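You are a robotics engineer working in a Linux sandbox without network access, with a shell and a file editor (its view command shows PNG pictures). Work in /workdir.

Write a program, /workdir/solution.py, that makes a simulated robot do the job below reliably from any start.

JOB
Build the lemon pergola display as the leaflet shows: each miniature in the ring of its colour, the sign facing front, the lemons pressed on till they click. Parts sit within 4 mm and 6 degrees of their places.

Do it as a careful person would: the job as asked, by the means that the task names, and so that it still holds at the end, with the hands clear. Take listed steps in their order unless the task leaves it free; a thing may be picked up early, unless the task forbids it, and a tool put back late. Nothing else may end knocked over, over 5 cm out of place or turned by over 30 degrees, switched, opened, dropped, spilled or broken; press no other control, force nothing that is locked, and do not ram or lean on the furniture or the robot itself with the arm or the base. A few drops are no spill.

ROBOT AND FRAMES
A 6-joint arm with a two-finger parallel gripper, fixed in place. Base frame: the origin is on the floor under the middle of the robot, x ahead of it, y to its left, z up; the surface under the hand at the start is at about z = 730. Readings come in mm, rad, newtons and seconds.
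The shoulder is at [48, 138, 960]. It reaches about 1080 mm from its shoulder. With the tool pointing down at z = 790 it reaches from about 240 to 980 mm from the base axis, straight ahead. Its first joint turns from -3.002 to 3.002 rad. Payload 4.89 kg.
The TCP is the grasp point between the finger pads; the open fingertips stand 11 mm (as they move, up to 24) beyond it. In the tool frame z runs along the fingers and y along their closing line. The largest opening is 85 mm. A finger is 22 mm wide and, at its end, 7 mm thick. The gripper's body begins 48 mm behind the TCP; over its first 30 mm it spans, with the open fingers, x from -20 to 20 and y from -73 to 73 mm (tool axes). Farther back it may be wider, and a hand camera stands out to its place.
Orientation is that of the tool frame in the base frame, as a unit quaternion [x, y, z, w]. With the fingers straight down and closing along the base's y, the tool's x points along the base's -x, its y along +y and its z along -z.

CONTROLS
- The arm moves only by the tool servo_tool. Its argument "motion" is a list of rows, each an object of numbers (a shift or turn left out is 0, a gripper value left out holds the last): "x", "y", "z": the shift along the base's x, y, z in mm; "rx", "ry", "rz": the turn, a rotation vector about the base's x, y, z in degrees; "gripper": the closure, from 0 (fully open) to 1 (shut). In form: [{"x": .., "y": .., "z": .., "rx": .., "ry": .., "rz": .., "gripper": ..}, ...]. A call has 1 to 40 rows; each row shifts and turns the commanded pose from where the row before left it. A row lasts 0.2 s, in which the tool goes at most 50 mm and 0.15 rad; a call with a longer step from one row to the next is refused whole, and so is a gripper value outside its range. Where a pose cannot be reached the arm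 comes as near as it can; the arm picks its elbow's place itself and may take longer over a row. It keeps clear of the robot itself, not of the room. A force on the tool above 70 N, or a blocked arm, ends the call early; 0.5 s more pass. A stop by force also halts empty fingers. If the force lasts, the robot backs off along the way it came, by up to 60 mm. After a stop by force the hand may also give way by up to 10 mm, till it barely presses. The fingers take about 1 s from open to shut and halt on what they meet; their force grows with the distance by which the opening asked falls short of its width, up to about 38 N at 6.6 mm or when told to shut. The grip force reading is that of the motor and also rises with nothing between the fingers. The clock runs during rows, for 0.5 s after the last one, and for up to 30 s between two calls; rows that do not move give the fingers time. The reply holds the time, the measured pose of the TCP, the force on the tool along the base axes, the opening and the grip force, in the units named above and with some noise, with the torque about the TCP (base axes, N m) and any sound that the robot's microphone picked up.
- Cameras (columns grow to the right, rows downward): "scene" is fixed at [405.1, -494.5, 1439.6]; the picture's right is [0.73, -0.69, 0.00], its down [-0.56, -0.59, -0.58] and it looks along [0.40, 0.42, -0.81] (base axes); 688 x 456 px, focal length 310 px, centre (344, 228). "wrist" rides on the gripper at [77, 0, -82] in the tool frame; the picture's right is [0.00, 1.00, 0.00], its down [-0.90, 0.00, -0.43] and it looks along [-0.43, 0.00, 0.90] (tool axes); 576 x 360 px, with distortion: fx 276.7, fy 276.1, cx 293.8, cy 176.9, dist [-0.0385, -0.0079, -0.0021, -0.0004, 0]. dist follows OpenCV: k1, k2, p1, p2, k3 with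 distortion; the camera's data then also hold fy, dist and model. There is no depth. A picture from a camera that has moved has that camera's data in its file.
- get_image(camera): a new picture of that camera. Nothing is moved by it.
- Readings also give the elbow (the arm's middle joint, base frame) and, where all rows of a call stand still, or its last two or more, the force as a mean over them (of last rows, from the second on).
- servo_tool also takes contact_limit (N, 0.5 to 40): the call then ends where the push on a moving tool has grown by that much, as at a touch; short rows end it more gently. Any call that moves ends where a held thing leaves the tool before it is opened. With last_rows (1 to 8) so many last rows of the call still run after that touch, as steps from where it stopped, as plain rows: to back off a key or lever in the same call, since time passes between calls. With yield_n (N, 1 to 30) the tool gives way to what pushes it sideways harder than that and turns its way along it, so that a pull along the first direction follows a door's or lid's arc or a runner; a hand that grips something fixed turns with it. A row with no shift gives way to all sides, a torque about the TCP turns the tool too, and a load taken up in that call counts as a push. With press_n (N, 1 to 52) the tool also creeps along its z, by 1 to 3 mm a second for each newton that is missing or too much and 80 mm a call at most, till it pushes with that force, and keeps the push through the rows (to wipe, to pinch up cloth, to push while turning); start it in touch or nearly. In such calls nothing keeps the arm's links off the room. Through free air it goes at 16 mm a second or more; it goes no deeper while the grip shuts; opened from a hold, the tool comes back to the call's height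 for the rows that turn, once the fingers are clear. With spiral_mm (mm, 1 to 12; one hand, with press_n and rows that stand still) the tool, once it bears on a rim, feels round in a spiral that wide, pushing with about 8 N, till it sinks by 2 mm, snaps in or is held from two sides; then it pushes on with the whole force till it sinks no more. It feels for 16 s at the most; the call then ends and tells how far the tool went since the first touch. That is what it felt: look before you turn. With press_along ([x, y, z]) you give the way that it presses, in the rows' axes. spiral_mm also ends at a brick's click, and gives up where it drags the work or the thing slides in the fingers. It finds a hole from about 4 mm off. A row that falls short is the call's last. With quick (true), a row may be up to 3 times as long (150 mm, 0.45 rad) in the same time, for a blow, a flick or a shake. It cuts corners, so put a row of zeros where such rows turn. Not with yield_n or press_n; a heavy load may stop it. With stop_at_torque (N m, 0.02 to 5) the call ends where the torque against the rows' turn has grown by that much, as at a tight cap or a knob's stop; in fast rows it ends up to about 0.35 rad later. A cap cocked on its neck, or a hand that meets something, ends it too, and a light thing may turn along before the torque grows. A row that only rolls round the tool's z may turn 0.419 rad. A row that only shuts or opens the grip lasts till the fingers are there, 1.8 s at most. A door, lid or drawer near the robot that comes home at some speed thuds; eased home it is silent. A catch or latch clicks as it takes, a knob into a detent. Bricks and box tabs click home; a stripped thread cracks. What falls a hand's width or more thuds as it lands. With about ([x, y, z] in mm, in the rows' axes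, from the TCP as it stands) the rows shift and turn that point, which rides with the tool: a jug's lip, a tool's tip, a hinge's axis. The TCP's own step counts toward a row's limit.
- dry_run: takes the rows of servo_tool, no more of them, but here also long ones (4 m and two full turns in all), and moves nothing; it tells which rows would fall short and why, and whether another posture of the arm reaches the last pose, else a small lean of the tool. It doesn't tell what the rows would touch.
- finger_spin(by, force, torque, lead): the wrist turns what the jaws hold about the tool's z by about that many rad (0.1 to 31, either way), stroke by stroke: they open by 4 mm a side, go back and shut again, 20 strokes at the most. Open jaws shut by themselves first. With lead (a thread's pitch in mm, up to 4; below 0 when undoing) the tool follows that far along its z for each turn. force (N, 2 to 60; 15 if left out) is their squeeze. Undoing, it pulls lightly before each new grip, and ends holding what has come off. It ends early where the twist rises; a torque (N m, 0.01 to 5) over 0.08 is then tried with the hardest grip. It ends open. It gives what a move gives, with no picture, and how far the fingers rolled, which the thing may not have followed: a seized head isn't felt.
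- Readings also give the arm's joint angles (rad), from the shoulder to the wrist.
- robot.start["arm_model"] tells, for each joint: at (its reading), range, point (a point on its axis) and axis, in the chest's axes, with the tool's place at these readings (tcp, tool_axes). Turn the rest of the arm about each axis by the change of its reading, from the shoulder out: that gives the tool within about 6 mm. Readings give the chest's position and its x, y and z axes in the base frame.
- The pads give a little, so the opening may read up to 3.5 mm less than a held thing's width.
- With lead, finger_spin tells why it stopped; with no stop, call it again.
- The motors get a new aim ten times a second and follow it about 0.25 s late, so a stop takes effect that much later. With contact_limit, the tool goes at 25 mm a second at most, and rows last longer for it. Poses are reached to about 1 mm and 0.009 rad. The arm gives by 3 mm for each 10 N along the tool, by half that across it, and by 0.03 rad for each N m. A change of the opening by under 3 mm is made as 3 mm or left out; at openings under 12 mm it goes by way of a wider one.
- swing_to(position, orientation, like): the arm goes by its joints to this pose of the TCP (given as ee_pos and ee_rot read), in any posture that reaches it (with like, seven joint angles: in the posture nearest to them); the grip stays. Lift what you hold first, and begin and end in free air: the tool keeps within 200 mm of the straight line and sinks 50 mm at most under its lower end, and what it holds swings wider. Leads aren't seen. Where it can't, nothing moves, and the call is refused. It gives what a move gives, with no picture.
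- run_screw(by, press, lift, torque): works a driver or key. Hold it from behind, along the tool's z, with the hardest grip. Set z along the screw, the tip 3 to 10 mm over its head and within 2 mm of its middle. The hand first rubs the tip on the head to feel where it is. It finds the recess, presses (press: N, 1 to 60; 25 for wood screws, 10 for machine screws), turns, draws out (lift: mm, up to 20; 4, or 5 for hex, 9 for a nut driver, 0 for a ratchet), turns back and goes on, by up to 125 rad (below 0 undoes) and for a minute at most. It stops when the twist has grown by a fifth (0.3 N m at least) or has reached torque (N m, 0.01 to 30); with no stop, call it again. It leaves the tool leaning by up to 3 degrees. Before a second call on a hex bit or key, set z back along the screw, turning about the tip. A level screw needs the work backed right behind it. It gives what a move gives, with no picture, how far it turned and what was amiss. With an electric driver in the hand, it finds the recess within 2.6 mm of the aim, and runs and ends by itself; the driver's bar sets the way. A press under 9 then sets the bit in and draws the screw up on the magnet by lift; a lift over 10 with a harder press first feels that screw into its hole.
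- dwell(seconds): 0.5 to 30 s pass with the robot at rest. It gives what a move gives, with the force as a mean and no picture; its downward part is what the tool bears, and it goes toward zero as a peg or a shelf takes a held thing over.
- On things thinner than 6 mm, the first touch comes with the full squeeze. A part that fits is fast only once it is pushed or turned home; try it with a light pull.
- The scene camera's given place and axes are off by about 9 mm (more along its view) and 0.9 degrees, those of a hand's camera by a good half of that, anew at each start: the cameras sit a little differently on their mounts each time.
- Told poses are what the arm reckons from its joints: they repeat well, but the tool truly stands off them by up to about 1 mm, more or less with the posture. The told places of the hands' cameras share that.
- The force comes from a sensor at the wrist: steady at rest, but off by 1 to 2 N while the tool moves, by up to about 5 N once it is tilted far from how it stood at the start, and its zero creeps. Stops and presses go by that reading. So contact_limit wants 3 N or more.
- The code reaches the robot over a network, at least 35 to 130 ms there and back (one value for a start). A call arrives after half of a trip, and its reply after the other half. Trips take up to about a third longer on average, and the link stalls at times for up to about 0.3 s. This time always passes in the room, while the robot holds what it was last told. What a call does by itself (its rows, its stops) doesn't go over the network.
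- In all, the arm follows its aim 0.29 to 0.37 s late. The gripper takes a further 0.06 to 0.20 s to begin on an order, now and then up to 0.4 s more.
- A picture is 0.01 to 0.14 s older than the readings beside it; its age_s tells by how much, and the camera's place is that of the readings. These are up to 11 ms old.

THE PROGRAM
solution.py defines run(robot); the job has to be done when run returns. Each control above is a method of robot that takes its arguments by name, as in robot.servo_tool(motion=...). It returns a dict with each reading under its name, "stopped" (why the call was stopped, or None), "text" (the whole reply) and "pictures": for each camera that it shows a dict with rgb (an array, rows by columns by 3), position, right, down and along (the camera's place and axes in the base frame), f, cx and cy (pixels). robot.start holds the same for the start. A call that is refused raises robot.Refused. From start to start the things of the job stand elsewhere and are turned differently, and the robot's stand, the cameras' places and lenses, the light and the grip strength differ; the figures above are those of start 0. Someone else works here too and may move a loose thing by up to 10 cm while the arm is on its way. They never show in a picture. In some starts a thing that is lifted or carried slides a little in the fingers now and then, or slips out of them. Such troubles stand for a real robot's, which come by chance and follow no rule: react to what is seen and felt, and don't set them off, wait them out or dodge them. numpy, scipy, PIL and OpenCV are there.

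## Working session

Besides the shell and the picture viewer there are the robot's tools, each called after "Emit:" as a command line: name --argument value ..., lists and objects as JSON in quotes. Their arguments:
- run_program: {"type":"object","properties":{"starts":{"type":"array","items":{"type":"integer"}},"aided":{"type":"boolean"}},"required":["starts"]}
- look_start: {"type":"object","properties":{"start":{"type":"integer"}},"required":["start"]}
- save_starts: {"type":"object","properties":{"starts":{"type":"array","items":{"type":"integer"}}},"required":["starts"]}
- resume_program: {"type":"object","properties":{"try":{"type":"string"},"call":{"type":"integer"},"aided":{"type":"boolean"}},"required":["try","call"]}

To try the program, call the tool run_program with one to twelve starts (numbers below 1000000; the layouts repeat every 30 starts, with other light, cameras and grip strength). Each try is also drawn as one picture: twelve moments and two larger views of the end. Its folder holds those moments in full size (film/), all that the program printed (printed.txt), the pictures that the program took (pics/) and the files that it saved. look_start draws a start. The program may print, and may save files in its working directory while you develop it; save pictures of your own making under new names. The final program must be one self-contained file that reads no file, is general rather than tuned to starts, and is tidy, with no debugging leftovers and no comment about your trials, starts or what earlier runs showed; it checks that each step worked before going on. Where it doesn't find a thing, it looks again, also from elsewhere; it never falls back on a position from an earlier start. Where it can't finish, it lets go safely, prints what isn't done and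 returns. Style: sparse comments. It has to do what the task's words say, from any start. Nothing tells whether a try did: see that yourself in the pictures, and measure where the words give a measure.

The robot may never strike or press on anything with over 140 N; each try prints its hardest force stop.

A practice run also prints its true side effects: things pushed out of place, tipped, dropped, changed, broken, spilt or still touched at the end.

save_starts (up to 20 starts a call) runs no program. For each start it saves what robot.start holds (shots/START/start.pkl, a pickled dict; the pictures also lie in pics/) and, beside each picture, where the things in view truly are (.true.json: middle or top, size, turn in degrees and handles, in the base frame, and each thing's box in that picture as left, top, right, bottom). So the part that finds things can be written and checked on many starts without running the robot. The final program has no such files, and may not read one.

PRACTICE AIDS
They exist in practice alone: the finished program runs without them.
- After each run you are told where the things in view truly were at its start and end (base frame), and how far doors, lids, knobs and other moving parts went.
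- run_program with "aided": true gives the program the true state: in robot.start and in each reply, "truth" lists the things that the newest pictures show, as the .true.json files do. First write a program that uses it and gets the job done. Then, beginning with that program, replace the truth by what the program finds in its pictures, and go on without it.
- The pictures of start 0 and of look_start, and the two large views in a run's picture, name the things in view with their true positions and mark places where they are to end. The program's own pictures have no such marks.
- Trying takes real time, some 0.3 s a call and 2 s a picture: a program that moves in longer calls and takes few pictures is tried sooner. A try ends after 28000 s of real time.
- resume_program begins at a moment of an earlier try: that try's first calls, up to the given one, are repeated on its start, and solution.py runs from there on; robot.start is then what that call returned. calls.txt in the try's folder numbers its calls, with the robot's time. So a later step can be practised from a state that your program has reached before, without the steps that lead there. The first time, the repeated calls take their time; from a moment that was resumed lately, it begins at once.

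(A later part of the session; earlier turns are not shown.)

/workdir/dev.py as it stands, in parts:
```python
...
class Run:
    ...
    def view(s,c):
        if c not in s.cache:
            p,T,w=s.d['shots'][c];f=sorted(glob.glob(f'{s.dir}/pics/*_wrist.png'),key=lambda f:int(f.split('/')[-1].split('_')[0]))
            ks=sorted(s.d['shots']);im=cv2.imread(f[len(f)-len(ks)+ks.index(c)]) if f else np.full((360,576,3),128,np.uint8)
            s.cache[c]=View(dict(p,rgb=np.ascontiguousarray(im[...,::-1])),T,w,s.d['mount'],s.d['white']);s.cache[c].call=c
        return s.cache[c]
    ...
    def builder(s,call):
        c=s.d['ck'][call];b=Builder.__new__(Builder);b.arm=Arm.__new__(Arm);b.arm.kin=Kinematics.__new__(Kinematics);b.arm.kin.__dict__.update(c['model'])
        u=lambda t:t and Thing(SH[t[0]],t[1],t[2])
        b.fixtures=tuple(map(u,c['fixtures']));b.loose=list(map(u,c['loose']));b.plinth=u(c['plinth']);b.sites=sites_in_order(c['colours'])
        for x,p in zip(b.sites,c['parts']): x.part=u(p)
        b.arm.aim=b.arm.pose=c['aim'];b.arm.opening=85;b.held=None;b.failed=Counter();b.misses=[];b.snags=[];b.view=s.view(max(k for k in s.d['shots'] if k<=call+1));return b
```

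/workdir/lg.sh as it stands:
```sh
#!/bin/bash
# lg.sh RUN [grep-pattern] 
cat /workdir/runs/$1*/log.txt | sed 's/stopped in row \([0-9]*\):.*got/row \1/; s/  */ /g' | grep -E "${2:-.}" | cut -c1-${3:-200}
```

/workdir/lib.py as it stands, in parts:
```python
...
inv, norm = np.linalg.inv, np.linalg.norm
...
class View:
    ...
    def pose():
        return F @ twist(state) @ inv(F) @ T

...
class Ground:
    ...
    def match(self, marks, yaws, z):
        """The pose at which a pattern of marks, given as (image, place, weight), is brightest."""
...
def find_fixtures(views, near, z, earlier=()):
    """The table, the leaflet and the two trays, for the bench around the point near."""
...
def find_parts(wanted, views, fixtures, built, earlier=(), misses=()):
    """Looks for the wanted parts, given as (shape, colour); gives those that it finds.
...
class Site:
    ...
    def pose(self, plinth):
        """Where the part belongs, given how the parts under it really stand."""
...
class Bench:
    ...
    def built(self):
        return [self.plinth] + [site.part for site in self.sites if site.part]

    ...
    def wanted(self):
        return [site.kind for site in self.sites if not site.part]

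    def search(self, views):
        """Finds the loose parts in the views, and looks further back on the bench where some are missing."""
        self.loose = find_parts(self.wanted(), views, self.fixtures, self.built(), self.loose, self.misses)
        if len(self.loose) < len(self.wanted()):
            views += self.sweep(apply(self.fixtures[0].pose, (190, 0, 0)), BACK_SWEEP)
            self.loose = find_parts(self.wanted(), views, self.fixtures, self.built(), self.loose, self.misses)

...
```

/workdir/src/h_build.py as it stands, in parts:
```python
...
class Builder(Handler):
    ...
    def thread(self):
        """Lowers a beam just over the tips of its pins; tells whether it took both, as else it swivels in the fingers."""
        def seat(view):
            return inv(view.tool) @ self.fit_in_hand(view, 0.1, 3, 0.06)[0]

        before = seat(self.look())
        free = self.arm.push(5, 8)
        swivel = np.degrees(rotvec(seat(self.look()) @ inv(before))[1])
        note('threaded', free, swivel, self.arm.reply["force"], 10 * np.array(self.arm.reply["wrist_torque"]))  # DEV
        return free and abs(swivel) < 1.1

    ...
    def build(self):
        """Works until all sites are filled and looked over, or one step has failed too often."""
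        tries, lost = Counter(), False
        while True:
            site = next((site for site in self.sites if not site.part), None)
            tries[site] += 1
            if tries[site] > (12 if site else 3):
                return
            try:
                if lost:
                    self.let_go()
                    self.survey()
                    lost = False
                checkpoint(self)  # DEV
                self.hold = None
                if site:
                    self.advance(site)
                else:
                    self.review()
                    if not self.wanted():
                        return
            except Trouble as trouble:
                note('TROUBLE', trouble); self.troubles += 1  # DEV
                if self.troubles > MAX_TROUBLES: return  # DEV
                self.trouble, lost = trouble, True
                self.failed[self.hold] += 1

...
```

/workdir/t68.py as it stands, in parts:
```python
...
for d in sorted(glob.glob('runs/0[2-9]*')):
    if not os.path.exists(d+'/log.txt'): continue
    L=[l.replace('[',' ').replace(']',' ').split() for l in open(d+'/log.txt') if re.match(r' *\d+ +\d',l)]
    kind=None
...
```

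Emit:
run_program --starts '[30,31,32,33,34,35]'

```text
start 30: the program ran to its end; ended at 1188 s after 637 calls; force stops 0; side effects: none; picture: runs/050_start30/film.png
truly, at the start (base frame, mm): tiled pergola plinth middle [635.0, -128.0, 744.0], turned -13.0 degrees; chestnut post middle [758.0, 318.0, 831.0], turned -95.0 degrees; chestnut post middle [752.0, 250.0, 831.0], turned -95.0 degrees; chestnut post middle [746.0, 182.0, 831.0], turned -95.0 degrees; chestnut post middle [740.0, 114.0, 831.0], turned -95.0 degrees; notched beam middle [788.0, -411.0, 754.0], turned -90.0 degrees; notched beam middle [740.0, -411.0, 754.0], turned -90.0 degrees; pergola rafter middle [598.0, -296.0, 754.0], turned -90.0 degrees; pergola rafter middle [598.0, -346.0, 754.0], turned -90.0 degrees; pergola rafter middle [627.0, -404.0, 754.0], turned -91.0 degrees; pergola rafter middle [838.0, -352.0, 738.0], turned 166.0 degrees; lemon display miniature middle [649.0, 167.0, 789.0], turned -82.0 degrees; melon display miniature middle [664.0, 338.0, 789.0], turned -115.0 degrees; pistachio display miniature middle [645.0, 110.0, 789.0], turned -71.0 degrees; aniseed display miniature middle [654.0, 224.0, 789.0], turned -93.0 degrees; berry display miniature middle [659.0, 281.0, 789.0], turned -104.0 degrees
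truly, at the end (base frame, mm): tiled pergola plinth middle [635.0, -128.0, 744.0], turned -13.0 degrees; chestnut post middle [515.0, -158.0, 829.0], turned -139.0 degrees; chestnut post middle [540.0, -51.0, 829.0], turned -122.0 degrees; chestnut post middle [755.0, -98.0, 829.0], turned -123.0 degrees; chestnut post middle [730.0, -205.0, 829.0], turned -123.0 degrees; notched beam middle [623.0, -182.0, 901.0], turned -13.0 degrees; notched beam middle [647.0, -75.0, 901.0], turned -12.0 degrees; pergola rafter middle [612.0, -124.0, 905.0], turned -12.0 degrees; pergola rafter middle [565.0, -113.0, 905.0], turned 168.0 degrees; pergola rafter middle [706.0, -143.0, 905.0], turned -13.0 degrees; pergola rafter middle [659.0, -134.0, 905.0], turned -13.0 degrees; lemon display miniature middle [552.0, -105.0, 801.0], turned -109.0 degrees; melon display miniature middle [593.0, -114.0, 801.0], turned -163.0 degrees; pistachio display miniature middle [636.0, -123.0, 801.0], turned -98.0 degrees; aniseed display miniature middle [677.0, -132.0, 801.0], turned -124.0 degrees; berry display miniature middle [720.0, -142.0, 801.0], turned -146.0 degrees
All parts are placed.
calls 637 cpu 161

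start 31: the program ran to its end; ended at 1096 s after 631 calls; force stops 0; side effects: none; picture: runs/050_start31/film.png
truly, at the start (base frame, mm): tiled pergola plinth middle [631.0, -94.0, 744.0], turned 44.0 degrees; chestnut post middle [748.0, 321.0, 831.0], turned -90.0 degrees; chestnut post middle [748.0, 253.0, 831.0], turned -90.0 degrees; chestnut post middle [748.0, 185.0, 831.0], turned -90.0 degrees; chestnut post middle [748.0, 117.0, 831.0], turned -90.0 degrees; notched beam middle [873.0, -457.0, 738.0], turned 71.0 degrees; notched beam middle [756.0, -475.0, 754.0], turned 104.0 degrees; pergola rafter middle [589.0, -313.0, 754.0], turned -89.0 degrees; pergola rafter middle [590.0, -363.0, 754.0], turned -89.0 degrees; pergola rafter middle [591.0, -413.0, 754.0], turned -89.0 degrees; pergola rafter middle [592.0, -463.0, 754.0], turned -89.0 degrees; lemon display miniature middle [653.0, 162.0, 789.0], turned -77.0 degrees; melon display miniature middle [653.0, 333.0, 789.0], turned -110.0 degrees; pistachio display miniature middle [653.0, 105.0, 789.0], turned -66.0 degrees; aniseed display miniature middle [653.0, 219.0, 789.0], turned -88.0 degrees; berry display miniature middle [653.0, 276.0, 789.0], turned -99.0 degrees
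truly, at the end (base frame, mm): tiled pergola plinth middle [631.0, -94.0, 744.0], turned 44.0 degrees; chestnut post middle [590.0, -211.0, 829.0], turned -151.0 degrees; chestnut post middle [671.0, 22.0, 829.0], turned -106.0 degrees; chestnut post middle [514.0, -132.0, 829.0], turned -133.0 degrees; chestnut post middle [749.0, -57.0, 829.0], turned -105.0 degrees; notched beam middle [592.0, -55.0, 901.0], turned 45.0 degrees; notched beam middle [669.0, -134.0, 901.0], turned -136.0 degrees; pergola rafter middle [580.0, -145.0, 905.0], turned -135.0 degrees; pergola rafter middle [613.0, -111.0, 905.0], turned -135.0 degrees; pergola rafter middle [648.0, -78.0, 905.0], turned -136.0 degrees; pergola rafter middle [682.0, -44.0, 905.0], turned -136.0 degrees; lemon display miniature middle [566.0, -151.0, 801.0], turned -108.0 degrees; melon display miniature middle [597.0, -120.0, 801.0], turned -129.0 degrees; pistachio display miniature middle [627.0, -91.0, 801.0], turned -67.0 degrees; aniseed display miniature middle [657.0, -60.0, 801.0], turned -104.0 degrees; berry display miniature middle [689.0, -31.0, 801.0], turned -115.0 degrees
All parts are placed.
calls 631 cpu 134

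start 32: the program ran to its end; ended at 1159 s after 628 calls; force stops 0; side effects: none; picture: runs/050_start32/film.png
truly, at the start (base frame, mm): tiled pergola plinth middle [692.0, -117.0, 744.0], turned -89.0 degrees; chestnut post middle [820.0, 323.0, 831.0], turned -90.0 degrees; chestnut post middle [820.0, 255.0, 831.0], turned -90.0 degrees; chestnut post middle [820.0, 187.0, 831.0], turned -90.0 degrees; chestnut post middle [820.0, 119.0, 831.0], turned -90.0 degrees; notched beam middle [901.0, -457.0, 744.0], turned -117.0 degrees; notched beam middle [803.0, -415.0, 754.0], turned -91.0 degrees; pergola rafter middle [662.0, -299.0, 754.0], turned -91.0 degrees; pergola rafter middle [662.0, -349.0, 754.0], turned -91.0 degrees; pergola rafter middle [661.0, -399.0, 754.0], turned -91.0 degrees; pergola rafter middle [661.0, -449.0, 754.0], turned -91.0 degrees; lemon display miniature middle [725.0, 164.0, 789.0], turned -77.0 degrees; melon display miniature middle [725.0, 335.0, 789.0], turned -110.0 degrees; pistachio display miniature middle [725.0, 107.0, 789.0], turned -66.0 degrees; aniseed display miniature middle [738.0, 221.0, 789.0], turned -157.0 degrees; berry display miniature middle [725.0, 278.0, 789.0], turned -99.0 degrees
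truly, at the end (base frame, mm): tiled pergola plinth middle [692.0, -117.0, 744.0], turned -89.0 degrees; chestnut post middle [639.0, -228.0, 829.0], turned -149.0 degrees; chestnut post middle [745.0, -6.0, 829.0], turned -104.0 degrees; chestnut post middle [635.0, -7.0, 829.0], turned -110.0 degrees; notched beam middle [747.0, -116.0, 901.0], turned 91.0 degrees; notched beam middle [637.0, -118.0, 901.0], turned -89.0 degrees; pergola rafter middle [694.0, -189.0, 905.0], turned 91.0 degrees; pergola rafter middle [691.0, -45.0, 905.0], turned -89.0 degrees; pergola rafter middle [692.0, -92.0, 905.0], turned -89.0 degrees; pergola rafter middle [693.0, -141.0, 905.0], turned -89.0 degrees; lemon display miniature middle [696.0, -31.0, 801.0], turned -91.0 degrees; melon display miniature middle [696.0, -74.0, 801.0], turned -84.0 degrees; pistachio display miniature middle [697.0, -116.0, 801.0], turned -113.0 degrees; aniseed display miniature middle [698.0, -159.0, 801.0], turned 159.0 degrees; berry display miniature middle [699.0, -202.0, 801.0], turned -158.0 degrees; pergola sign middle [632.0, -119.0, 769.0], turned -89.0 degrees
All parts are placed.
calls 628 cpu 186

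start 33: the program ran to its end; ended at 1316 s after 703 calls; force stops 0; side effects: none; picture: runs/050_start33/film.png
truly, at the start (base frame, mm): tiled pergola plinth middle [769.0, -160.0, 744.0], turned -2.0 degrees; chestnut post middle [848.0, 271.0, 831.0], turned -90.0 degrees; chestnut post middle [848.0, 203.0, 831.0], turned -90.0 degrees; chestnut post middle [848.0, 135.0, 831.0], turned -90.0 degrees; chestnut post middle [848.0, 67.0, 831.0], turned -90.0 degrees; notched beam middle [908.0, -481.0, 754.0], turned -93.0 degrees; notched beam middle [860.0, -479.0, 754.0], turned -93.0 degrees; pergola rafter middle [723.0, -305.0, 735.0], turned -93.0 degrees; pergola rafter middle [722.0, -406.0, 754.0], turned -93.0 degrees; pergola rafter middle [726.0, -473.0, 754.0], turned -94.0 degrees; pergola rafter middle [717.0, -506.0, 754.0], turned -93.0 degrees; lemon display miniature middle [753.0, 112.0, 789.0], turned -77.0 degrees; melon display miniature middle [753.0, 283.0, 789.0], turned -110.0 degrees; pistachio display miniature middle [753.0, 55.0, 789.0], turned -66.0 degrees; aniseed display miniature middle [753.0, 169.0, 789.0], turned -88.0 degrees; berry display miniature middle [753.0, 226.0, 789.0], turned -99.0 degrees
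truly, at the end (base frame, mm): tiled pergola plinth middle [769.0, -160.0, 744.0], turned -2.0 degrees; chestnut post middle [881.0, -109.0, 829.0], turned -122.0 degrees; chestnut post middle [662.0, -100.0, 829.0], turned -123.0 degrees; chestnut post middle [657.0, -210.0, 829.0], turned -122.0 degrees; chestnut post middle [877.0, -219.0, 829.0], turned -107.0 degrees; notched beam middle [771.0, -104.0, 901.0], turned -2.0 degrees; notched beam middle [767.0, -214.0, 901.0], turned -2.0 degrees; pergola rafter middle [793.0, -160.0, 905.0], turned 178.0 degrees; pergola rafter middle [697.0, -156.0, 905.0], turned -2.0 degrees; pergola rafter middle [745.0, -159.0, 905.0], turned 178.0 degrees; pergola rafter middle [840.0, -163.0, 905.0], turned 178.0 degrees; lemon display miniature middle [684.0, -151.0, 801.0], turned -92.0 degrees; melon display miniature middle [725.0, -152.0, 801.0], turned -143.0 degrees; pistachio display miniature middle [768.0, -154.0, 801.0], turned -83.0 degrees; aniseed display miniature middle [811.0, -155.0, 801.0], turned -105.0 degrees; berry display miniature middle [854.0, -157.0, 801.0], turned -131.0 degrees
All parts are placed.
calls 703 cpu 240

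start 34: the program ran to its end; ended at 1263 s after 679 calls; force stops 0; side effects: none; picture: runs/050_start34/film.png
truly, at the start (base frame, mm): tiled pergola plinth middle [695.0, -100.0, 744.0], turned 87.0 degrees; chestnut post middle [819.0, 318.0, 831.0], turned -89.0 degrees; chestnut post middle [820.0, 250.0, 831.0], turned -89.0 degrees; chestnut post middle [821.0, 182.0, 831.0], turned -89.0 degrees; chestnut post middle [823.0, 114.0, 831.0], turned -89.0 degrees; notched beam middle [886.0, -362.0, 741.0], turned 82.0 degrees; notched beam middle [790.0, -411.0, 754.0], turned -90.0 degrees; pergola rafter middle [648.0, -296.0, 754.0], turned -90.0 degrees; pergola rafter middle [648.0, -346.0, 754.0], turned -90.0 degrees; pergola rafter middle [667.0, -389.0, 754.0], turned 96.0 degrees; pergola rafter middle [648.0, -446.0, 754.0], turned -90.0 degrees; lemon display miniature middle [727.0, 157.0, 789.0], turned -76.0 degrees; melon display miniature middle [744.0, 339.0, 789.0], turned -141.0 degrees; pistachio display miniature middle [728.0, 100.0, 789.0], turned -65.0 degrees; aniseed display miniature middle [726.0, 214.0, 789.0], turned -87.0 degrees; berry display miniature middle [725.0, 271.0, 789.0], turned -98.0 degrees
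truly, at the end (base frame, mm): tiled pergola plinth middle [695.0, -100.0, 744.0], turned 87.0 degrees; chestnut post middle [634.0, -208.0, 829.0], turned -136.0 degrees; chestnut post middle [646.0, 12.0, 829.0], turned -107.0 degrees; chestnut post middle [755.0, 7.0, 829.0], turned -107.0 degrees; notched beam middle [640.0, -98.0, 901.0], turned 87.0 degrees; notched beam middle [749.0, -102.0, 901.0], turned 87.0 degrees; pergola rafter middle [698.0, -28.0, 905.0], turned 88.0 degrees; pergola rafter middle [691.0, -172.0, 905.0], turned -92.0 degrees; pergola rafter middle [696.0, -76.0, 905.0], turned 88.0 degrees; pergola rafter middle [693.0, -125.0, 905.0], turned -92.0 degrees; lemon display miniature middle [686.0, -186.0, 801.0], turned -109.0 degrees; melon display miniature middle [687.0, -143.0, 801.0], turned -115.0 degrees; pistachio display miniature middle [689.0, -100.0, 801.0], turned -23.0 degrees; aniseed display miniature middle [692.0, -57.0, 801.0], turned -60.0 degrees; berry display miniature middle [694.0, -14.0, 801.0], turned -71.0 degrees; pergola sign middle [755.0, -104.0, 769.0], turned 87.0 degrees
All parts are placed.
calls 679 cpu 286

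start 35: the program ran to its end; ended at 1140 s after 635 calls; force stops 0; side effects: none; picture: runs/050_start35/film.png
truly, at the start (base frame, mm): tiled pergola plinth middle [622.0, 49.0, 744.0], turned -109.0 degrees; chestnut post middle [763.0, 470.0, 831.0], turned -91.0 degrees; chestnut post middle [762.0, 402.0, 831.0], turned -91.0 degrees; chestnut post middle [761.0, 334.0, 831.0], turned -91.0 degrees; chestnut post middle [760.0, 266.0, 831.0], turned -91.0 degrees; notched beam middle [838.0, -307.0, 744.0], turned 57.0 degrees; notched beam middle [739.0, -271.0, 754.0], turned -92.0 degrees; pergola rafter middle [601.0, -150.0, 754.0], turned -92.0 degrees; pergola rafter middle [599.0, -200.0, 754.0], turned -92.0 degrees; pergola rafter middle [583.0, -292.0, 754.0], turned 99.0 degrees; pergola rafter middle [713.0, -248.0, 746.0], turned -3.0 degrees; lemon display miniature middle [666.0, 313.0, 789.0], turned -78.0 degrees; melon display miniature middle [668.0, 484.0, 789.0], turned -111.0 degrees; pistachio display miniature middle [665.0, 256.0, 789.0], turned -67.0 degrees; aniseed display miniature middle [666.0, 370.0, 789.0], turned -89.0 degrees; berry display miniature middle [667.0, 427.0, 789.0], turned -100.0 degrees
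truly, at the end (base frame, mm): tiled pergola plinth middle [622.0, 49.0, 744.0], turned -109.0 degrees; chestnut post middle [709.0, 135.0, 829.0], turned -110.0 degrees; chestnut post middle [534.0, -37.0, 829.0], turned -138.0 degrees; chestnut post middle [605.0, 171.0, 829.0], turned -109.0 degrees; chestnut post middle [639.0, -73.0, 829.0], turned -110.0 degrees; notched beam middle [570.0, 67.0, 901.0], turned 71.0 degrees; notched beam middle [675.0, 31.0, 901.0], turned -109.0 degrees; pergola rafter middle [646.0, 117.0, 905.0], turned -109.0 degrees; pergola rafter middle [630.0, 71.0, 905.0], turned -109.0 degrees; pergola rafter middle [615.0, 26.0, 905.0], turned 71.0 degrees; pergola rafter middle [599.0, -20.0, 905.0], turned -109.0 degrees; lemon display miniature middle [654.0, 129.0, 801.0], turned -96.0 degrees; melon display miniature middle [640.0, 89.0, 801.0], turned -114.0 degrees; pistachio display miniature middle [627.0, 48.0, 801.0], turned -135.0 degrees; aniseed display miniature middle [613.0, 6.0, 801.0], turned -168.0 degrees; berry display miniature middle [599.0, -34.0, 801.0], turned -178.0 degrees
All parts are placed.
calls 635 cpu 134
```

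```bash
cd /workdir && ls runs/050_start30 runs/050_start30/film; cat > ck.py <<'E'
import sys,glob,re,cv2,numpy as np
tiles=[]
for d in sorted(glob.glob(f'runs/{sys.argv[1]}_start*'),key=lambda d:int(d.split('start')[1])):
    try: L=open(d+'/log.txt').read().splitlines()
    except FileNotFoundError: L=[]
    if L:
        W=[l.replace('[',' ').replace(']',' ').split() for l in L if re.match(r' *\d+ +\d',l)]
        last=max(int(w[0]) for w in W if 'checkpoint' in w)
        M=[w for w in W if w[2]=='measure' and int(w[0])>last]
        off=[(round(float(np.linalg.norm([float(x) for x in w[-6:-3]])),1),float(w[-3]),float(w[-1]),w[3]) for w in M]
        print(d[5:],'snaps',sum('heard: snap' in l and 'SOUND' in l for l in L),'| final',len(M),'worst off',max(off,default=0),'askew',max(off,key=lambda o:o[1],default=0),'low merit',[o for o in off if o[2]<.42])
        for l in L:
            if re.search('TROUBLE|CRASH|STRAIGHTEN|tight|SOUND.*(thud|crash|pop)|STOP(?!.*held thing)',l) or ('threaded' in l and (abs(float(l.split()[4]))>.7 or 'False' in l)): print('   ',' '.join(l.split()[:1]+l.split()[2:])[:110])
    im=cv2.imread(d+'/film.png');tiles.append((d,im))
print(tiles[0][1].shape)
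E
python3 ck.py 050
```

```text
runs/050_start30:
calls.txt
dump.pkl
film
film.png
log.txt
pics
printed.txt
solution.py

runs/050_start30/film:
00_0s.png
01_36s.png
02_102s.png
03_138s.png
04_199s.png
05_281s.png
06_395s.png
07_557s.png
08_769s.png
09_901s.png
10_1053s.png
11_1188s.png
050_start30 snaps 4 | final 16 worst off (3.3, 0.39, 0.58, 'red') askew (0.5, 3.01, 0.54, 'lemon') low merit [(2.1, 0.19, 0.39, 'orange'), (2.0, 1.69, 0.09, 'sign')]
050_start31 snaps 4 | final 16 worst off (3.4, 0.35, 0.08, 'red') askew (0.6, 2.21, 0.7, 'lemon') low merit [(2.7, 0.27, 0.07, 'yellow'), (3.3, 0.09, 0.07, 'blue'), (3.4, 0.35, 0.08, 'red')]
050_start32 snaps 4 | final 16 worst off (3.5, 0.13, 0.07, 'red') askew (1.0, 2.4, 0.61, 'lemon') low merit [(2.8, 0.3, 0.06, 'green'), (3.5, 0.13, 0.07, 'red')]
    256 TROUBLE the post is not where it was
050_start33 snaps 4 | final 16 worst off (2.4, 0.06, 0.59, 'blue') askew (1.5, 2.24, 0.57, 'lemon') low merit [(0.9, 0.43, 0.06, 'yellow'), (1.4, 0.17, 0.06, 'orange'), (2.3, 0.29, 0.07, 'green'), (1.9, 0.28, 0.06, 'red')]
    424 TROUBLE the arm was stopped on its way (stopped in row 8: the held thing left the tool; the commanded pose
    463 TROUBLE the arm was stopped on its way (stopped in row 6: the held thing left the tool; the commanded pose
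050_start34 snaps 4 | final 16 worst off (2.8, 0.35, 0.06, 'yellow') askew (0.8, 2.69, 0.57, 'lemon') low merit [(2.8, 0.35, 0.06, 'yellow'), (2.3, 0.45, 0.07, 'green')]
    161 TROUBLE the sign is not where it was
050_start35 snaps 4 | final 16 worst off (3.1, 0.44, 0.63, 'red') askew (1.1, 2.05, 0.94, 'sign') low merit []
    457 TROUBLE the fingers did not close on the rafter
(1000, 1280, 3)
```

View /workdir/runs/050_start33/film.png

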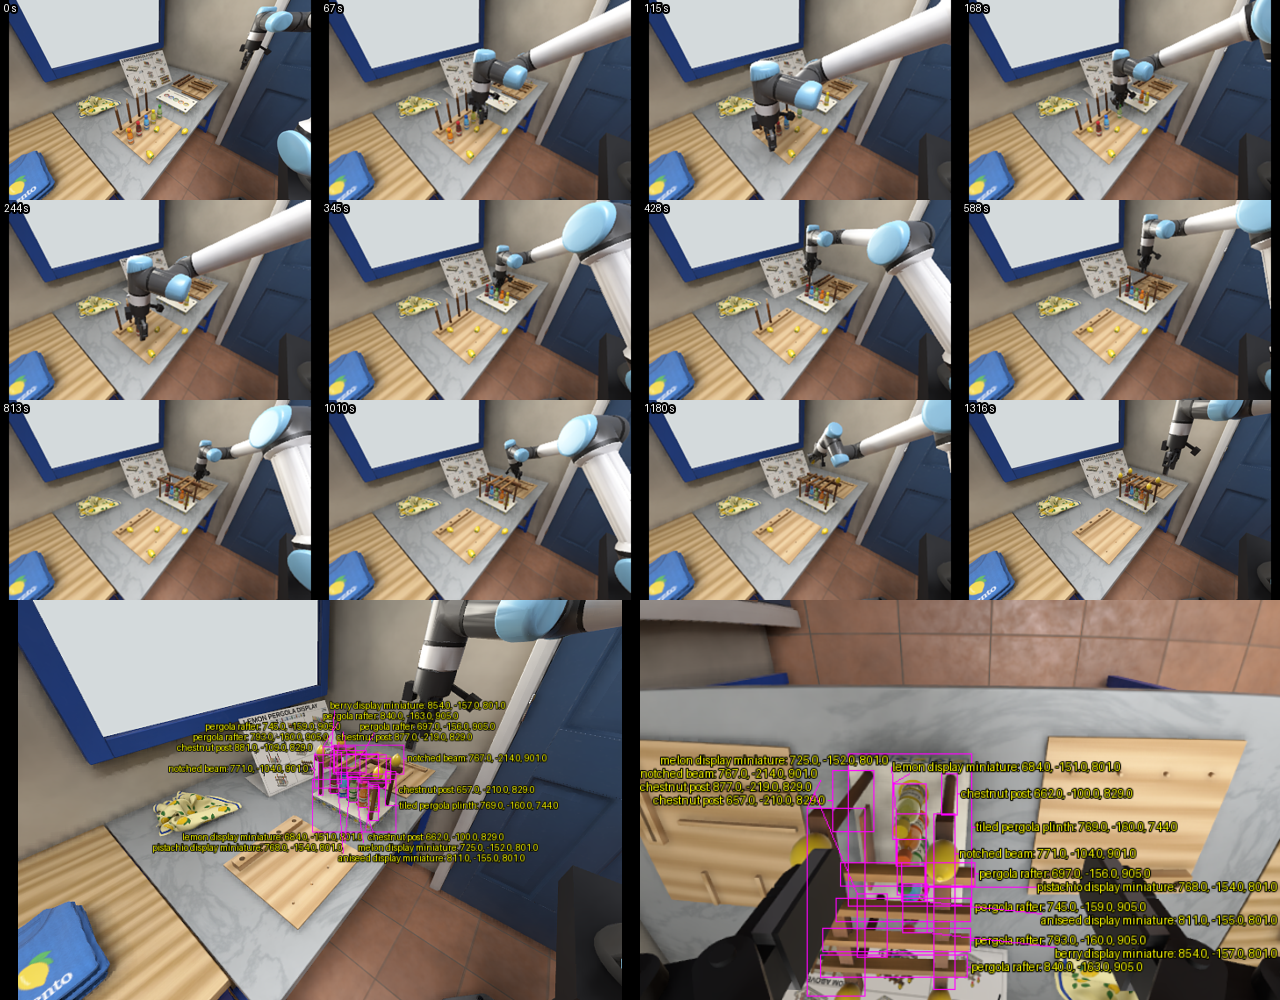

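```bash
cd /workdir; ./lg.sh 050_start35 . 140 | awk '$1>=446 && $1<=492' | grep -v "track\|creep\|in hand"; sed -i "s/,'low merit',\[o for o in off if o\[2\]<.42\])/)/; s/for w in M\]/for w in M if w[4]!='miniature' and float(w[-1])>.3]/" ck.py
```

```text
 446 819.0 measure beam [0.0 0.2 0.2] 0.29 merit 0.77
 446 819.0 measure beam [0.5 0.6 -0.1] 0.54 merit 0.83
 446 819.0 gauge [0.0 0.6 0.5 0.7] 
 450 828.1 inspect rafter [712.3 -248.1 746.0] [-0.7 0.0 0.7] tilt 0.66 merit 0.80
 450 828.1 plan 0.37 tilts 0.66 0.00 open 24 [-12.0 0.0 19.2]
 453 833.3 hover [-0.0 0.1 0.0] merit 0.49
 455 838.5 shut 0.00 [0.3 -0.4 0.3] [-0.3 0.1 -0.0]
 457 842.0 TROUBLE the fingers did not close on the rafter
 481 867.4 surveyed 5 5 [0.2 -0.1 -0.1]
 481 867.4 --- checkpoint 15 cpu 103.86
 485 880.7 measure beam [-0.1 0.2 0.5] 0.47 merit 0.72
 485 880.7 measure beam [0.8 0.2 0.3] 0.54 merit 0.80
 485 880.7 gauge [-0.1 0.5 0.8 0.2] 
 489 888.9 inspect rafter [655.3 -214.5 745.8] [-0.5 -0.5 0.6] tilt 0.43 merit 0.76
 489 888.9 plan 2.86 tilts 0.43 0.00 open 24 [-25.0 0.0 19.2]
 492 894.1 hover [0.0 0.0 0.0] merit 0.50
```

Emit:
run_program --starts '[36,37,38,39,40,42,43,44]'

```text
start 36: the program ran to its end; ended at 1373 s after 656 calls; force stops 0; side effects: none; picture: runs/051_start36/film.png
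truly, at the start (base frame, mm): tiled pergola plinth middle [640.0, -39.0, 744.0], turned 83.0 degrees; chestnut post middle [801.0, 367.0, 831.0], turned -90.0 degrees; chestnut post middle [801.0, 299.0, 831.0], turned -90.0 degrees; chestnut post middle [801.0, 231.0, 831.0], turned -90.0 degrees; chestnut post middle [801.0, 163.0, 831.0], turned -90.0 degrees; notched beam middle [866.0, -426.0, 747.0], turned -74.0 degrees; notched beam middle [791.0, -364.0, 754.0], turned -91.0 degrees; pergola rafter middle [590.0, -272.0, 751.0], turned 69.0 degrees; pergola rafter middle [642.0, -553.0, 738.0], turned 90.0 degrees; pergola rafter middle [662.0, -369.0, 754.0], turned 105.0 degrees; pergola rafter middle [590.0, -434.0, 746.0], turned -91.0 degrees; lemon display miniature middle [706.0, 208.0, 789.0], turned -77.0 degrees; melon display miniature middle [706.0, 379.0, 789.0], turned -110.0 degrees; pistachio display miniature middle [706.0, 151.0, 789.0], turned -66.0 degrees; aniseed display miniature middle [706.0, 265.0, 789.0], turned -88.0 degrees; berry display miniature middle [706.0, 322.0, 789.0], turned -99.0 degrees
truly, at the end (base frame, mm): tiled pergola plinth middle [640.0, -39.0, 744.0], turned 83.0 degrees; chestnut post middle [682.0, -155.0, 829.0], turned -142.0 degrees; chestnut post middle [598.0, 77.0, 829.0], turned -112.0 degrees; chestnut post middle [572.0, -141.0, 829.0], turned -127.0 degrees; chestnut post middle [708.0, 64.0, 829.0], turned -96.0 degrees; notched beam middle [585.0, -32.0, 901.0], turned 83.0 degrees; notched beam middle [695.0, -45.0, 901.0], turned -97.0 degrees; pergola rafter middle [638.0, -62.0, 905.0], turned 83.0 degrees; pergola rafter middle [643.0, -15.0, 905.0], turned -97.0 degrees; pergola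 rafter middle [632.0, -110.0, 905.0], turned 83.0 degrees; pergola rafter middle [649.0, 32.0, 905.0], turned 83.0 degrees; lemon display miniature middle [625.0, -124.0, 801.0], turned -114.0 degrees; melon display miniature middle [630.0, -80.0, 801.0], turned 168.0 degrees; pistachio display miniature middle [635.0, -38.0, 801.0], turned -28.0 degrees; aniseed display miniature middle [640.0, 4.0, 801.0], turned -65.0 degrees; berry display miniature middle [646.0, 47.0, 801.0], turned -75.0 degrees
All parts are placed.
calls 656 cpu 312

start 37: the simulator could not run this start; take another

start 38: the simulator could not run this start; take another

start 39: the simulator could not run this start; take another

start 40: the program ran to its end; ended at 1589 s after 771 calls; force stops 0; side effects: none; picture: runs/051_start40/film.png
truly, at the start (base frame, mm): tiled pergola plinth middle [635.0, -141.0, 744.0], turned -91.0 degrees; chestnut post middle [798.0, 271.0, 831.0], turned -90.0 degrees; chestnut post middle [798.0, 203.0, 831.0], turned -90.0 degrees; chestnut post middle [798.0, 135.0, 831.0], turned -90.0 degrees; chestnut post middle [798.0, 67.0, 831.0], turned -90.0 degrees; notched beam middle [904.0, -510.0, 742.0], turned -68.0 degrees; notched beam middle [789.0, -458.0, 754.0], turned 93.0 degrees; pergola rafter middle [638.0, -367.0, 754.0], turned 93.0 degrees; pergola rafter middle [646.0, -397.0, 754.0], turned -92.0 degrees; pergola rafter middle [659.0, -543.0, 746.0], turned -94.0 degrees; pergola rafter middle [657.0, -445.0, 754.0], turned 73.0 degrees; lemon display miniature middle [703.0, 112.0, 789.0], turned -77.0 degrees; melon display miniature middle [703.0, 283.0, 789.0], turned -110.0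 degrees; pistachio display miniature middle [703.0, 55.0, 789.0], turned -66.0 degrees; aniseed display miniature middle [703.0, 169.0, 789.0], turned -88.0 degrees; berry display miniature middle [703.0, 226.0, 789.0], turned -99.0 degrees
truly, at the end (base frame, mm): tiled pergola plinth middle [635.0, -141.0, 744.0], turned -91.0 degrees; chestnut post middle [688.0, -252.0, 829.0], turned -121.0 degrees; chestnut post middle [577.0, -249.0, 829.0], turned -136.0 degrees; chestnut post middle [582.0, -29.0, 829.0], turned -106.0 degrees; chestnut post middle [692.0, -32.0, 829.0], turned -91.0 degrees; notched beam middle [690.0, -142.0, 901.0], turned 89.0 degrees; notched beam middle [580.0, -139.0, 901.0], turned 89.0 degrees; pergola rafter middle [634.0, -165.0, 905.0], turned 89.0 degrees; pergola rafter middle [635.0, -117.0, 905.0], turned 89.0 degrees; pergola rafter middle [633.0, -213.0, 905.0], turned 89.0 degrees; pergola rafter middle [636.0, -68.0, 905.0], turned 89.0 degrees; lemon display miniature middle [642.0, -55.0, 801.0], turned -93.0 degrees; melon display miniature middle [640.0, -97.0, 801.0], turned -171.0 degrees; pistachio display miniature middle [640.0, -140.0, 801.0], turned -112.0 degrees; aniseed display miniature middle [638.0, -183.0, 801.0], turned -134.0 degrees; berry display miniature middle [638.0, -227.0, 801.0], turned -160.0 degrees
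All parts are placed.
calls 771 cpu 370

start 42: the simulator could not run this start; take another

start 43: the program ran to its end; ended at 1549 s after 714 calls; force stops 0; side effects: none; picture: runs/051_start43/film.png
truly, at the start (base frame, mm): tiled pergola plinth middle [699.0, 51.0, 744.0], turned 84.0 degrees; chestnut post middle [848.0, 471.0, 831.0], turned -90.0 degrees; chestnut post middle [848.0, 403.0, 831.0], turned -90.0 degrees; chestnut post middle [848.0, 335.0, 831.0], turned -90.0 degrees; chestnut post middle [848.0, 267.0, 831.0], turned -90.0 degrees; notched beam middle [950.0, -258.0, 738.0], turned -94.0 degrees; notched beam middle [844.0, -262.0, 754.0], turned -86.0 degrees; pergola rafter middle [636.0, -138.0, 751.0], turned -100.0 degrees; pergola rafter middle [699.0, -206.0, 754.0], turned -86.0 degrees; pergola rafter middle [808.0, -306.0, 746.0], turned 1.0 degrees; pergola rafter middle [681.0, -315.0, 754.0], turned -98.0 degrees; lemon display miniature middle [753.0, 312.0, 789.0], turned -77.0 degrees; melon display miniature middle [753.0, 483.0, 789.0], turned -110.0 degrees; pistachio display miniature middle [753.0, 255.0, 789.0], turned -66.0 degrees; aniseed display miniature middle [753.0, 369.0, 789.0], turned -88.0 degrees; berry display miniature middle [753.0, 426.0, 789.0], turned -99.0 degrees
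truly, at the end (base frame, mm): tiled pergola plinth middle [699.0, 51.0, 744.0], turned 84.0 degrees; chestnut post middle [655.0, 166.0, 829.0], turned -111.0 degrees; chestnut post middle [633.0, -53.0, 829.0], turned -126.0 degrees; chestnut post middle [743.0, -64.0, 829.0], turned -125.0 degrees; chestnut post middle [765.0, 154.0, 829.0], turned -96.0 degrees; notched beam middle [644.0, 57.0, 901.0], turned 84.0 degrees; notched beam middle [754.0, 45.0, 901.0], turned 84.0 degrees; pergola rafter middle [706.0, 123.0, 905.0], turned -96.0 degrees; pergola rafter middle [692.0, -21.0, 905.0], turned -96.0 degrees; pergola rafter middle [701.0, 75.0, 905.0], turned 84.0 degrees; pergola rafter middle [696.0, 27.0, 905.0], turned -96.0 degrees; lemon display miniature middle [686.0, -34.0, 802.0], turned -116.0 degrees; melon display miniature middle [689.0, 8.0, 801.0], turned -100.0 degrees; pistachio display miniature middle [694.0, 52.0, 801.0], turned -39.0 degrees; aniseed display miniature middle [699.0, 93.0, 801.0], turned -64.0 degrees; berry display miniature middle [702.0, 136.0, 801.0], turned -90.0 degrees
All parts are placed.
calls 714 cpu 330

start 44: the program ran to its end; ended at 1680 s after 775 calls; force stops 0; side effects: none; picture: runs/051_start44/film.png
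truly, at the start (base frame, mm): tiled pergola plinth middle [710.0, -137.0, 744.0], turned -15.0 degrees; chestnut post middle [798.0, 321.0, 831.0], turned -90.0 degrees; chestnut post middle [798.0, 253.0, 831.0], turned -90.0 degrees; chestnut post middle [798.0, 185.0, 831.0], turned -90.0 degrees; chestnut post middle [798.0, 117.0, 831.0], turned -90.0 degrees; notched beam middle [945.0, -445.0, 738.0], turned 120.0 degrees; notched beam middle [790.0, -411.0, 754.0], turned -90.0 degrees; pergola rafter middle [648.0, -296.0, 754.0], turned -90.0 degrees; pergola rafter middle [648.0, -346.0, 754.0], turned -90.0 degrees; pergola rafter middle [671.0, -408.0, 754.0], turned 93.0 degrees; pergola rafter middle [648.0, -446.0, 754.0], turned -90.0 degrees; lemon display miniature middle [703.0, 162.0, 789.0], turned -77.0 degrees; melon display miniature middle [695.0, 343.0, 789.0], turned -124.0 degrees; pistachio display miniature middle [684.0, 111.0, 789.0], turned -158.0 degrees; aniseed display miniature middle [703.0, 219.0, 789.0], turned -88.0 degrees; berry display miniature middle [703.0, 276.0, 789.0], turned -99.0 degrees
truly, at the end (base frame, mm): tiled pergola plinth middle [710.0, -137.0, 744.0], turned -15.0 degrees; chestnut post middle [590.0, -160.0, 829.0], turned -136.0 degrees; chestnut post middle [832.0, -113.0, 829.0], turned -106.0 degrees; chestnut post middle [619.0, -55.0, 829.0], turned -121.0 degrees; notched beam middle [726.0, -84.0, 901.0], turned 165.0 degrees; notched beam middle [696.0, -190.0, 901.0], turned -16.0 degrees; pergola rafter middle [642.0, -117.0, 905.0], turned 164.0 degrees; pergola rafter middle [687.0, -130.0, 905.0], turned 165.0 degrees; pergola rafter middle [780.0, -157.0, 905.0], turned -16.0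 degrees; pergola rafter middle [734.0, -144.0, 905.0], turned -16.0 degrees; lemon display miniature middle [629.0, -109.0, 801.0], turned -108.0 degrees; melon display miniature middle [670.0, -120.0, 801.0], turned -169.0 degrees; pistachio display miniature middle [711.0, -131.0, 801.0], turned 172.0 degrees; aniseed display miniature middle [753.0, -143.0, 801.0], turned -118.0 degrees; berry display miniature middle [794.0, -155.0, 801.0], turned -129.0 degrees; pergola sign middle [694.0, -194.0, 769.0], turned -15.0 degrees
All parts are placed.
calls 775 cpu 337
```

```bash
cd /workdir; ls -d runs/051*; for s in 37 38 39 42; do ls runs/051_start$s 2>/dev/null | tr '\n' ' '; tail -n 2 runs/051_start$s/log.txt 2>/dev/null; done; free -g; nproc; df -h /workdir | tail -1; du -sh runs; python3 ck.py 051
```

```text
runs/051_start36
runs/051_start37
runs/051_start38
runs/051_start39
runs/051_start40
runs/051_start42
runs/051_start43
runs/051_start44
pics printed.txt solution.py pics printed.txt solution.py pics printed.txt solution.py pics printed.txt solution.py                total        used        free      shared  buff/cache   available
Mem:               3           0           3           0           0           3
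Swap:              0           0           0
2
/dev/vda        252G  3.2G   78G   4% /
1.7G	runs
051_start36 snaps 4 | final 16 worst off (1.6, 2.18, 0.85, 'sign') askew (1.6, 2.18, 0.85, 'sign')
    541 TROUBLE the lemon is not where it was
051_start40 snaps 4 | final 16 worst off (1.5, 2.37, 0.8, 'sign') askew (0.7, 2.87, 0.7, 'lemon')
    463 gauge [-0.4 -0.7 -0.2 0.6] STRAIGHTEN
    487 TROUBLE the rafter did not come away
    587 gauge [-0.3 -4.6] STRAIGHTEN
    590 TROUBLE the beam is not where it was
    708 TROUBLE the lemon is not where it was
051_start43 snaps 4 | final 16 worst off (1.3, 2.29, 0.54, 'lemon') askew (1.3, 2.29, 0.54, 'lemon')
    322 TROUBLE the beam did not come away
051_start44 snaps 4 | final 16 worst off (1.8, 0.6, 0.73, 'lemon') askew (1.4, 1.23, 0.94, 'sign')
    362 threaded True -0.82 [1.2 -0.4 -0.4] [0.6 1.8 0.0]
    398 tight way 0.30
    426 threaded True -6.34 [0.8 0.3 -0.4] [-0.3 0.3 -0.2]
    576 TROUBLE the fingers did not close on the lemon
(1000, 1280, 3)[ WARN:0@0.037] global loadsave.cpp:275 findDecoder imread_('runs/051_start37/film.png'): can't open/read file: check file path/integrity
[ WARN:0@0.037] global loadsave.cpp:275 findDecoder imread_('runs/051_start38/film.png'): can't open/read file: check file path/integrity
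[ WARN:0@0.037] global loadsave.cpp:275 findDecoder imread_('runs/051_start39/film.png'): can't open/read file: check file path/integrity
[ WARN:0@0.067] global loadsave.cpp:275 findDecoder imread_('runs/051_start42/film.png'): can't open/read file: check file path/integrity
```

```bash
cd /workdir && (dmesg 2>/dev/null | grep -i "killed process" | tail -5 | cut -c1-170); cat runs/051_start37/printed.txt | tail -3; ls runs/051_start37/pics | wc -l; cat > t70.py <<'E'
from dev import *
import resource,sys
def rss(): return resource.getrusage(resource.RUSAGE_SELF).ru_maxrss//1024
r=Run(sys.argv[1]);k=min(r.d['ck']);b=r.builder(k);print('start',rss())
vs=[r.view(c) for c in sorted(r.d['shots']) if c<=k];print(len(vs),'views',rss());t0=time.process_time()
F=find_fixtures(vs,b.plinth.pose[:3,3],b.fixtures[0].pose[2,3]);print('fixtures',rss(),round(time.process_time()-t0))
if len(sys.argv)>2:
    import cProfile,pstats;p=cProfile.Profile();p.enable()
L=find_parts(b.wanted(),vs,F,b.built());print('parts',rss(),round(time.process_time()-t0),len(L),max(min(norm(t.middle-u.middle) for u in b.loose) for t in L))
if len(sys.argv)>2:
    p.disable();pstats.Stats(p).sort_stats('tottime').print_stats(12)
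E
python3 t70.py 051_start36 p | grep -v '^$' | cut -c1-150; sed -n '/^def distances/,/^class Kinematics/p' src/a_base.py
```

```text
32
start 114
14 views 237
fixtures 350 3
parts 652 29 20 0.17466963043776298
         2830860 function calls (2828396 primitive calls) in 16.456 seconds
   Ordered by: internal time
   List reduced from 290 to 12 due to restriction <12>
   ncalls  tottime  percall  cumtime  percall filename:lineno(function)
    85317    3.896    0.000    3.896    0.000 {method 'reduce' of 'numpy.ufunc' objects}
      444    2.766    0.006    2.766    0.006 {filter2D}
    30985    1.439    0.000    1.582    0.000 /workdir/lib.py:407(project)
      126    1.168    0.009    7.697    0.061 /workdir/lib.py:558(fit)
     7682    1.132    0.000    3.745    0.000 /workdir/lib.py:116(hidden)
    14559    1.071    0.000    1.071    0.000 {remap}
       29    0.451    0.016    3.128    0.108 /workdir/lib.py:658(blend)
     8551    0.432    0.000    0.527    0.000 /workdir/lib.py:89(local)
     1874    0.273    0.000    0.321    0.000 /workdir/lib.py:441(tint)
     2312    0.233    0.000    0.852    0.000 /workdir/lib.py:206(outline)
     4065    0.204    0.000    1.279    0.000 /workdir/lib.py:456(contrast)
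    51125    0.193    0.000    0.193    0.000 {method 'astype' of 'numpy.ndarray' objects}
def distances(boxes, points):
    """Signed distance of each point from the nearest box."""
    return distance_table(boxes, points).min(0) if boxes else np.full(len(points), np.inf)


def boxes_near(boxes, centre, radius):
    return [b for b, d in zip(boxes, distance_table(boxes, centre[None])) if d < radius] if boxes else []


def gap(boxes, points, horizon=40.0):
    """The least distance between a cloud of points and the boxes, up to the horizon."""
    centre = points.mean(0)
    near = boxes_near(boxes, centre, norm(points - centre, axis=1).max() + horizon)
    return min(horizon, distances(near, points).min())


def hidden(boxes, points, eye, grow=0.0):
    """Which points a box hides from the eye."""
    if not boxes:
        return np.zeros(len(points), bool)
    inside, half = local(boxes, np.vstack([points, eye]))
    start, ray = inside[:, :-1], inside[:, -1:] - inside[:, :-1] + 1e-9
    a, b = (-half - grow - start) / ray, (half + grow - start) / ray
    return (np.maximum(np.minimum(a, b).max(2), 0) < np.minimum(np.maximum(a, b).min(2), 1)).any(0)


def skin(boxes, step):
    """Points all over the faces of the boxes."""
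    clouds = []
    for B, half in boxes:
        grid = np.stack(np.meshgrid(*[np.linspace(-h, h, int(2 * h / step) + 2) for h in half]), -1).reshape(-1, 3)
        clouds.append(apply(B, grid[(np.abs(grid) > half - 1e-6).any(1)]))
    return np.vstack(clouds)


def line(a, b, step=5.0):
    a, b = np.array(a, float), np.array(b, float)
    n = max(2, int(norm(b - a) / step))
    return a + np.linspace(0, 1, n + 2)[1:-1, None] * (b - a), np.tile(unit(b - a), (n, 1))


def circle(x, y, z, r, n):
    a = np.arange(n) * 2 * np.pi / n
    return np.c_[x + r * np.cos(a), y + r * np.sin(a), z + 0 * a], np.c_[-np.sin(a), np.cos(a), 0 * a]


def loop(corners, step=5.0):
    return [line(a, b, step) for a, b in zip(corners, corners[1:] + corners[:1])]


def lid(x0, x1, y0, y1, z, step):
    return loop([(x0, y0, z), (x1, y0, z), (x1, y1, z), (x0, y1, z)], step)


def joined(edges):
    return np.vstack([e[0] for e in edges]), np.vstack([e[1] for e in edges])
```

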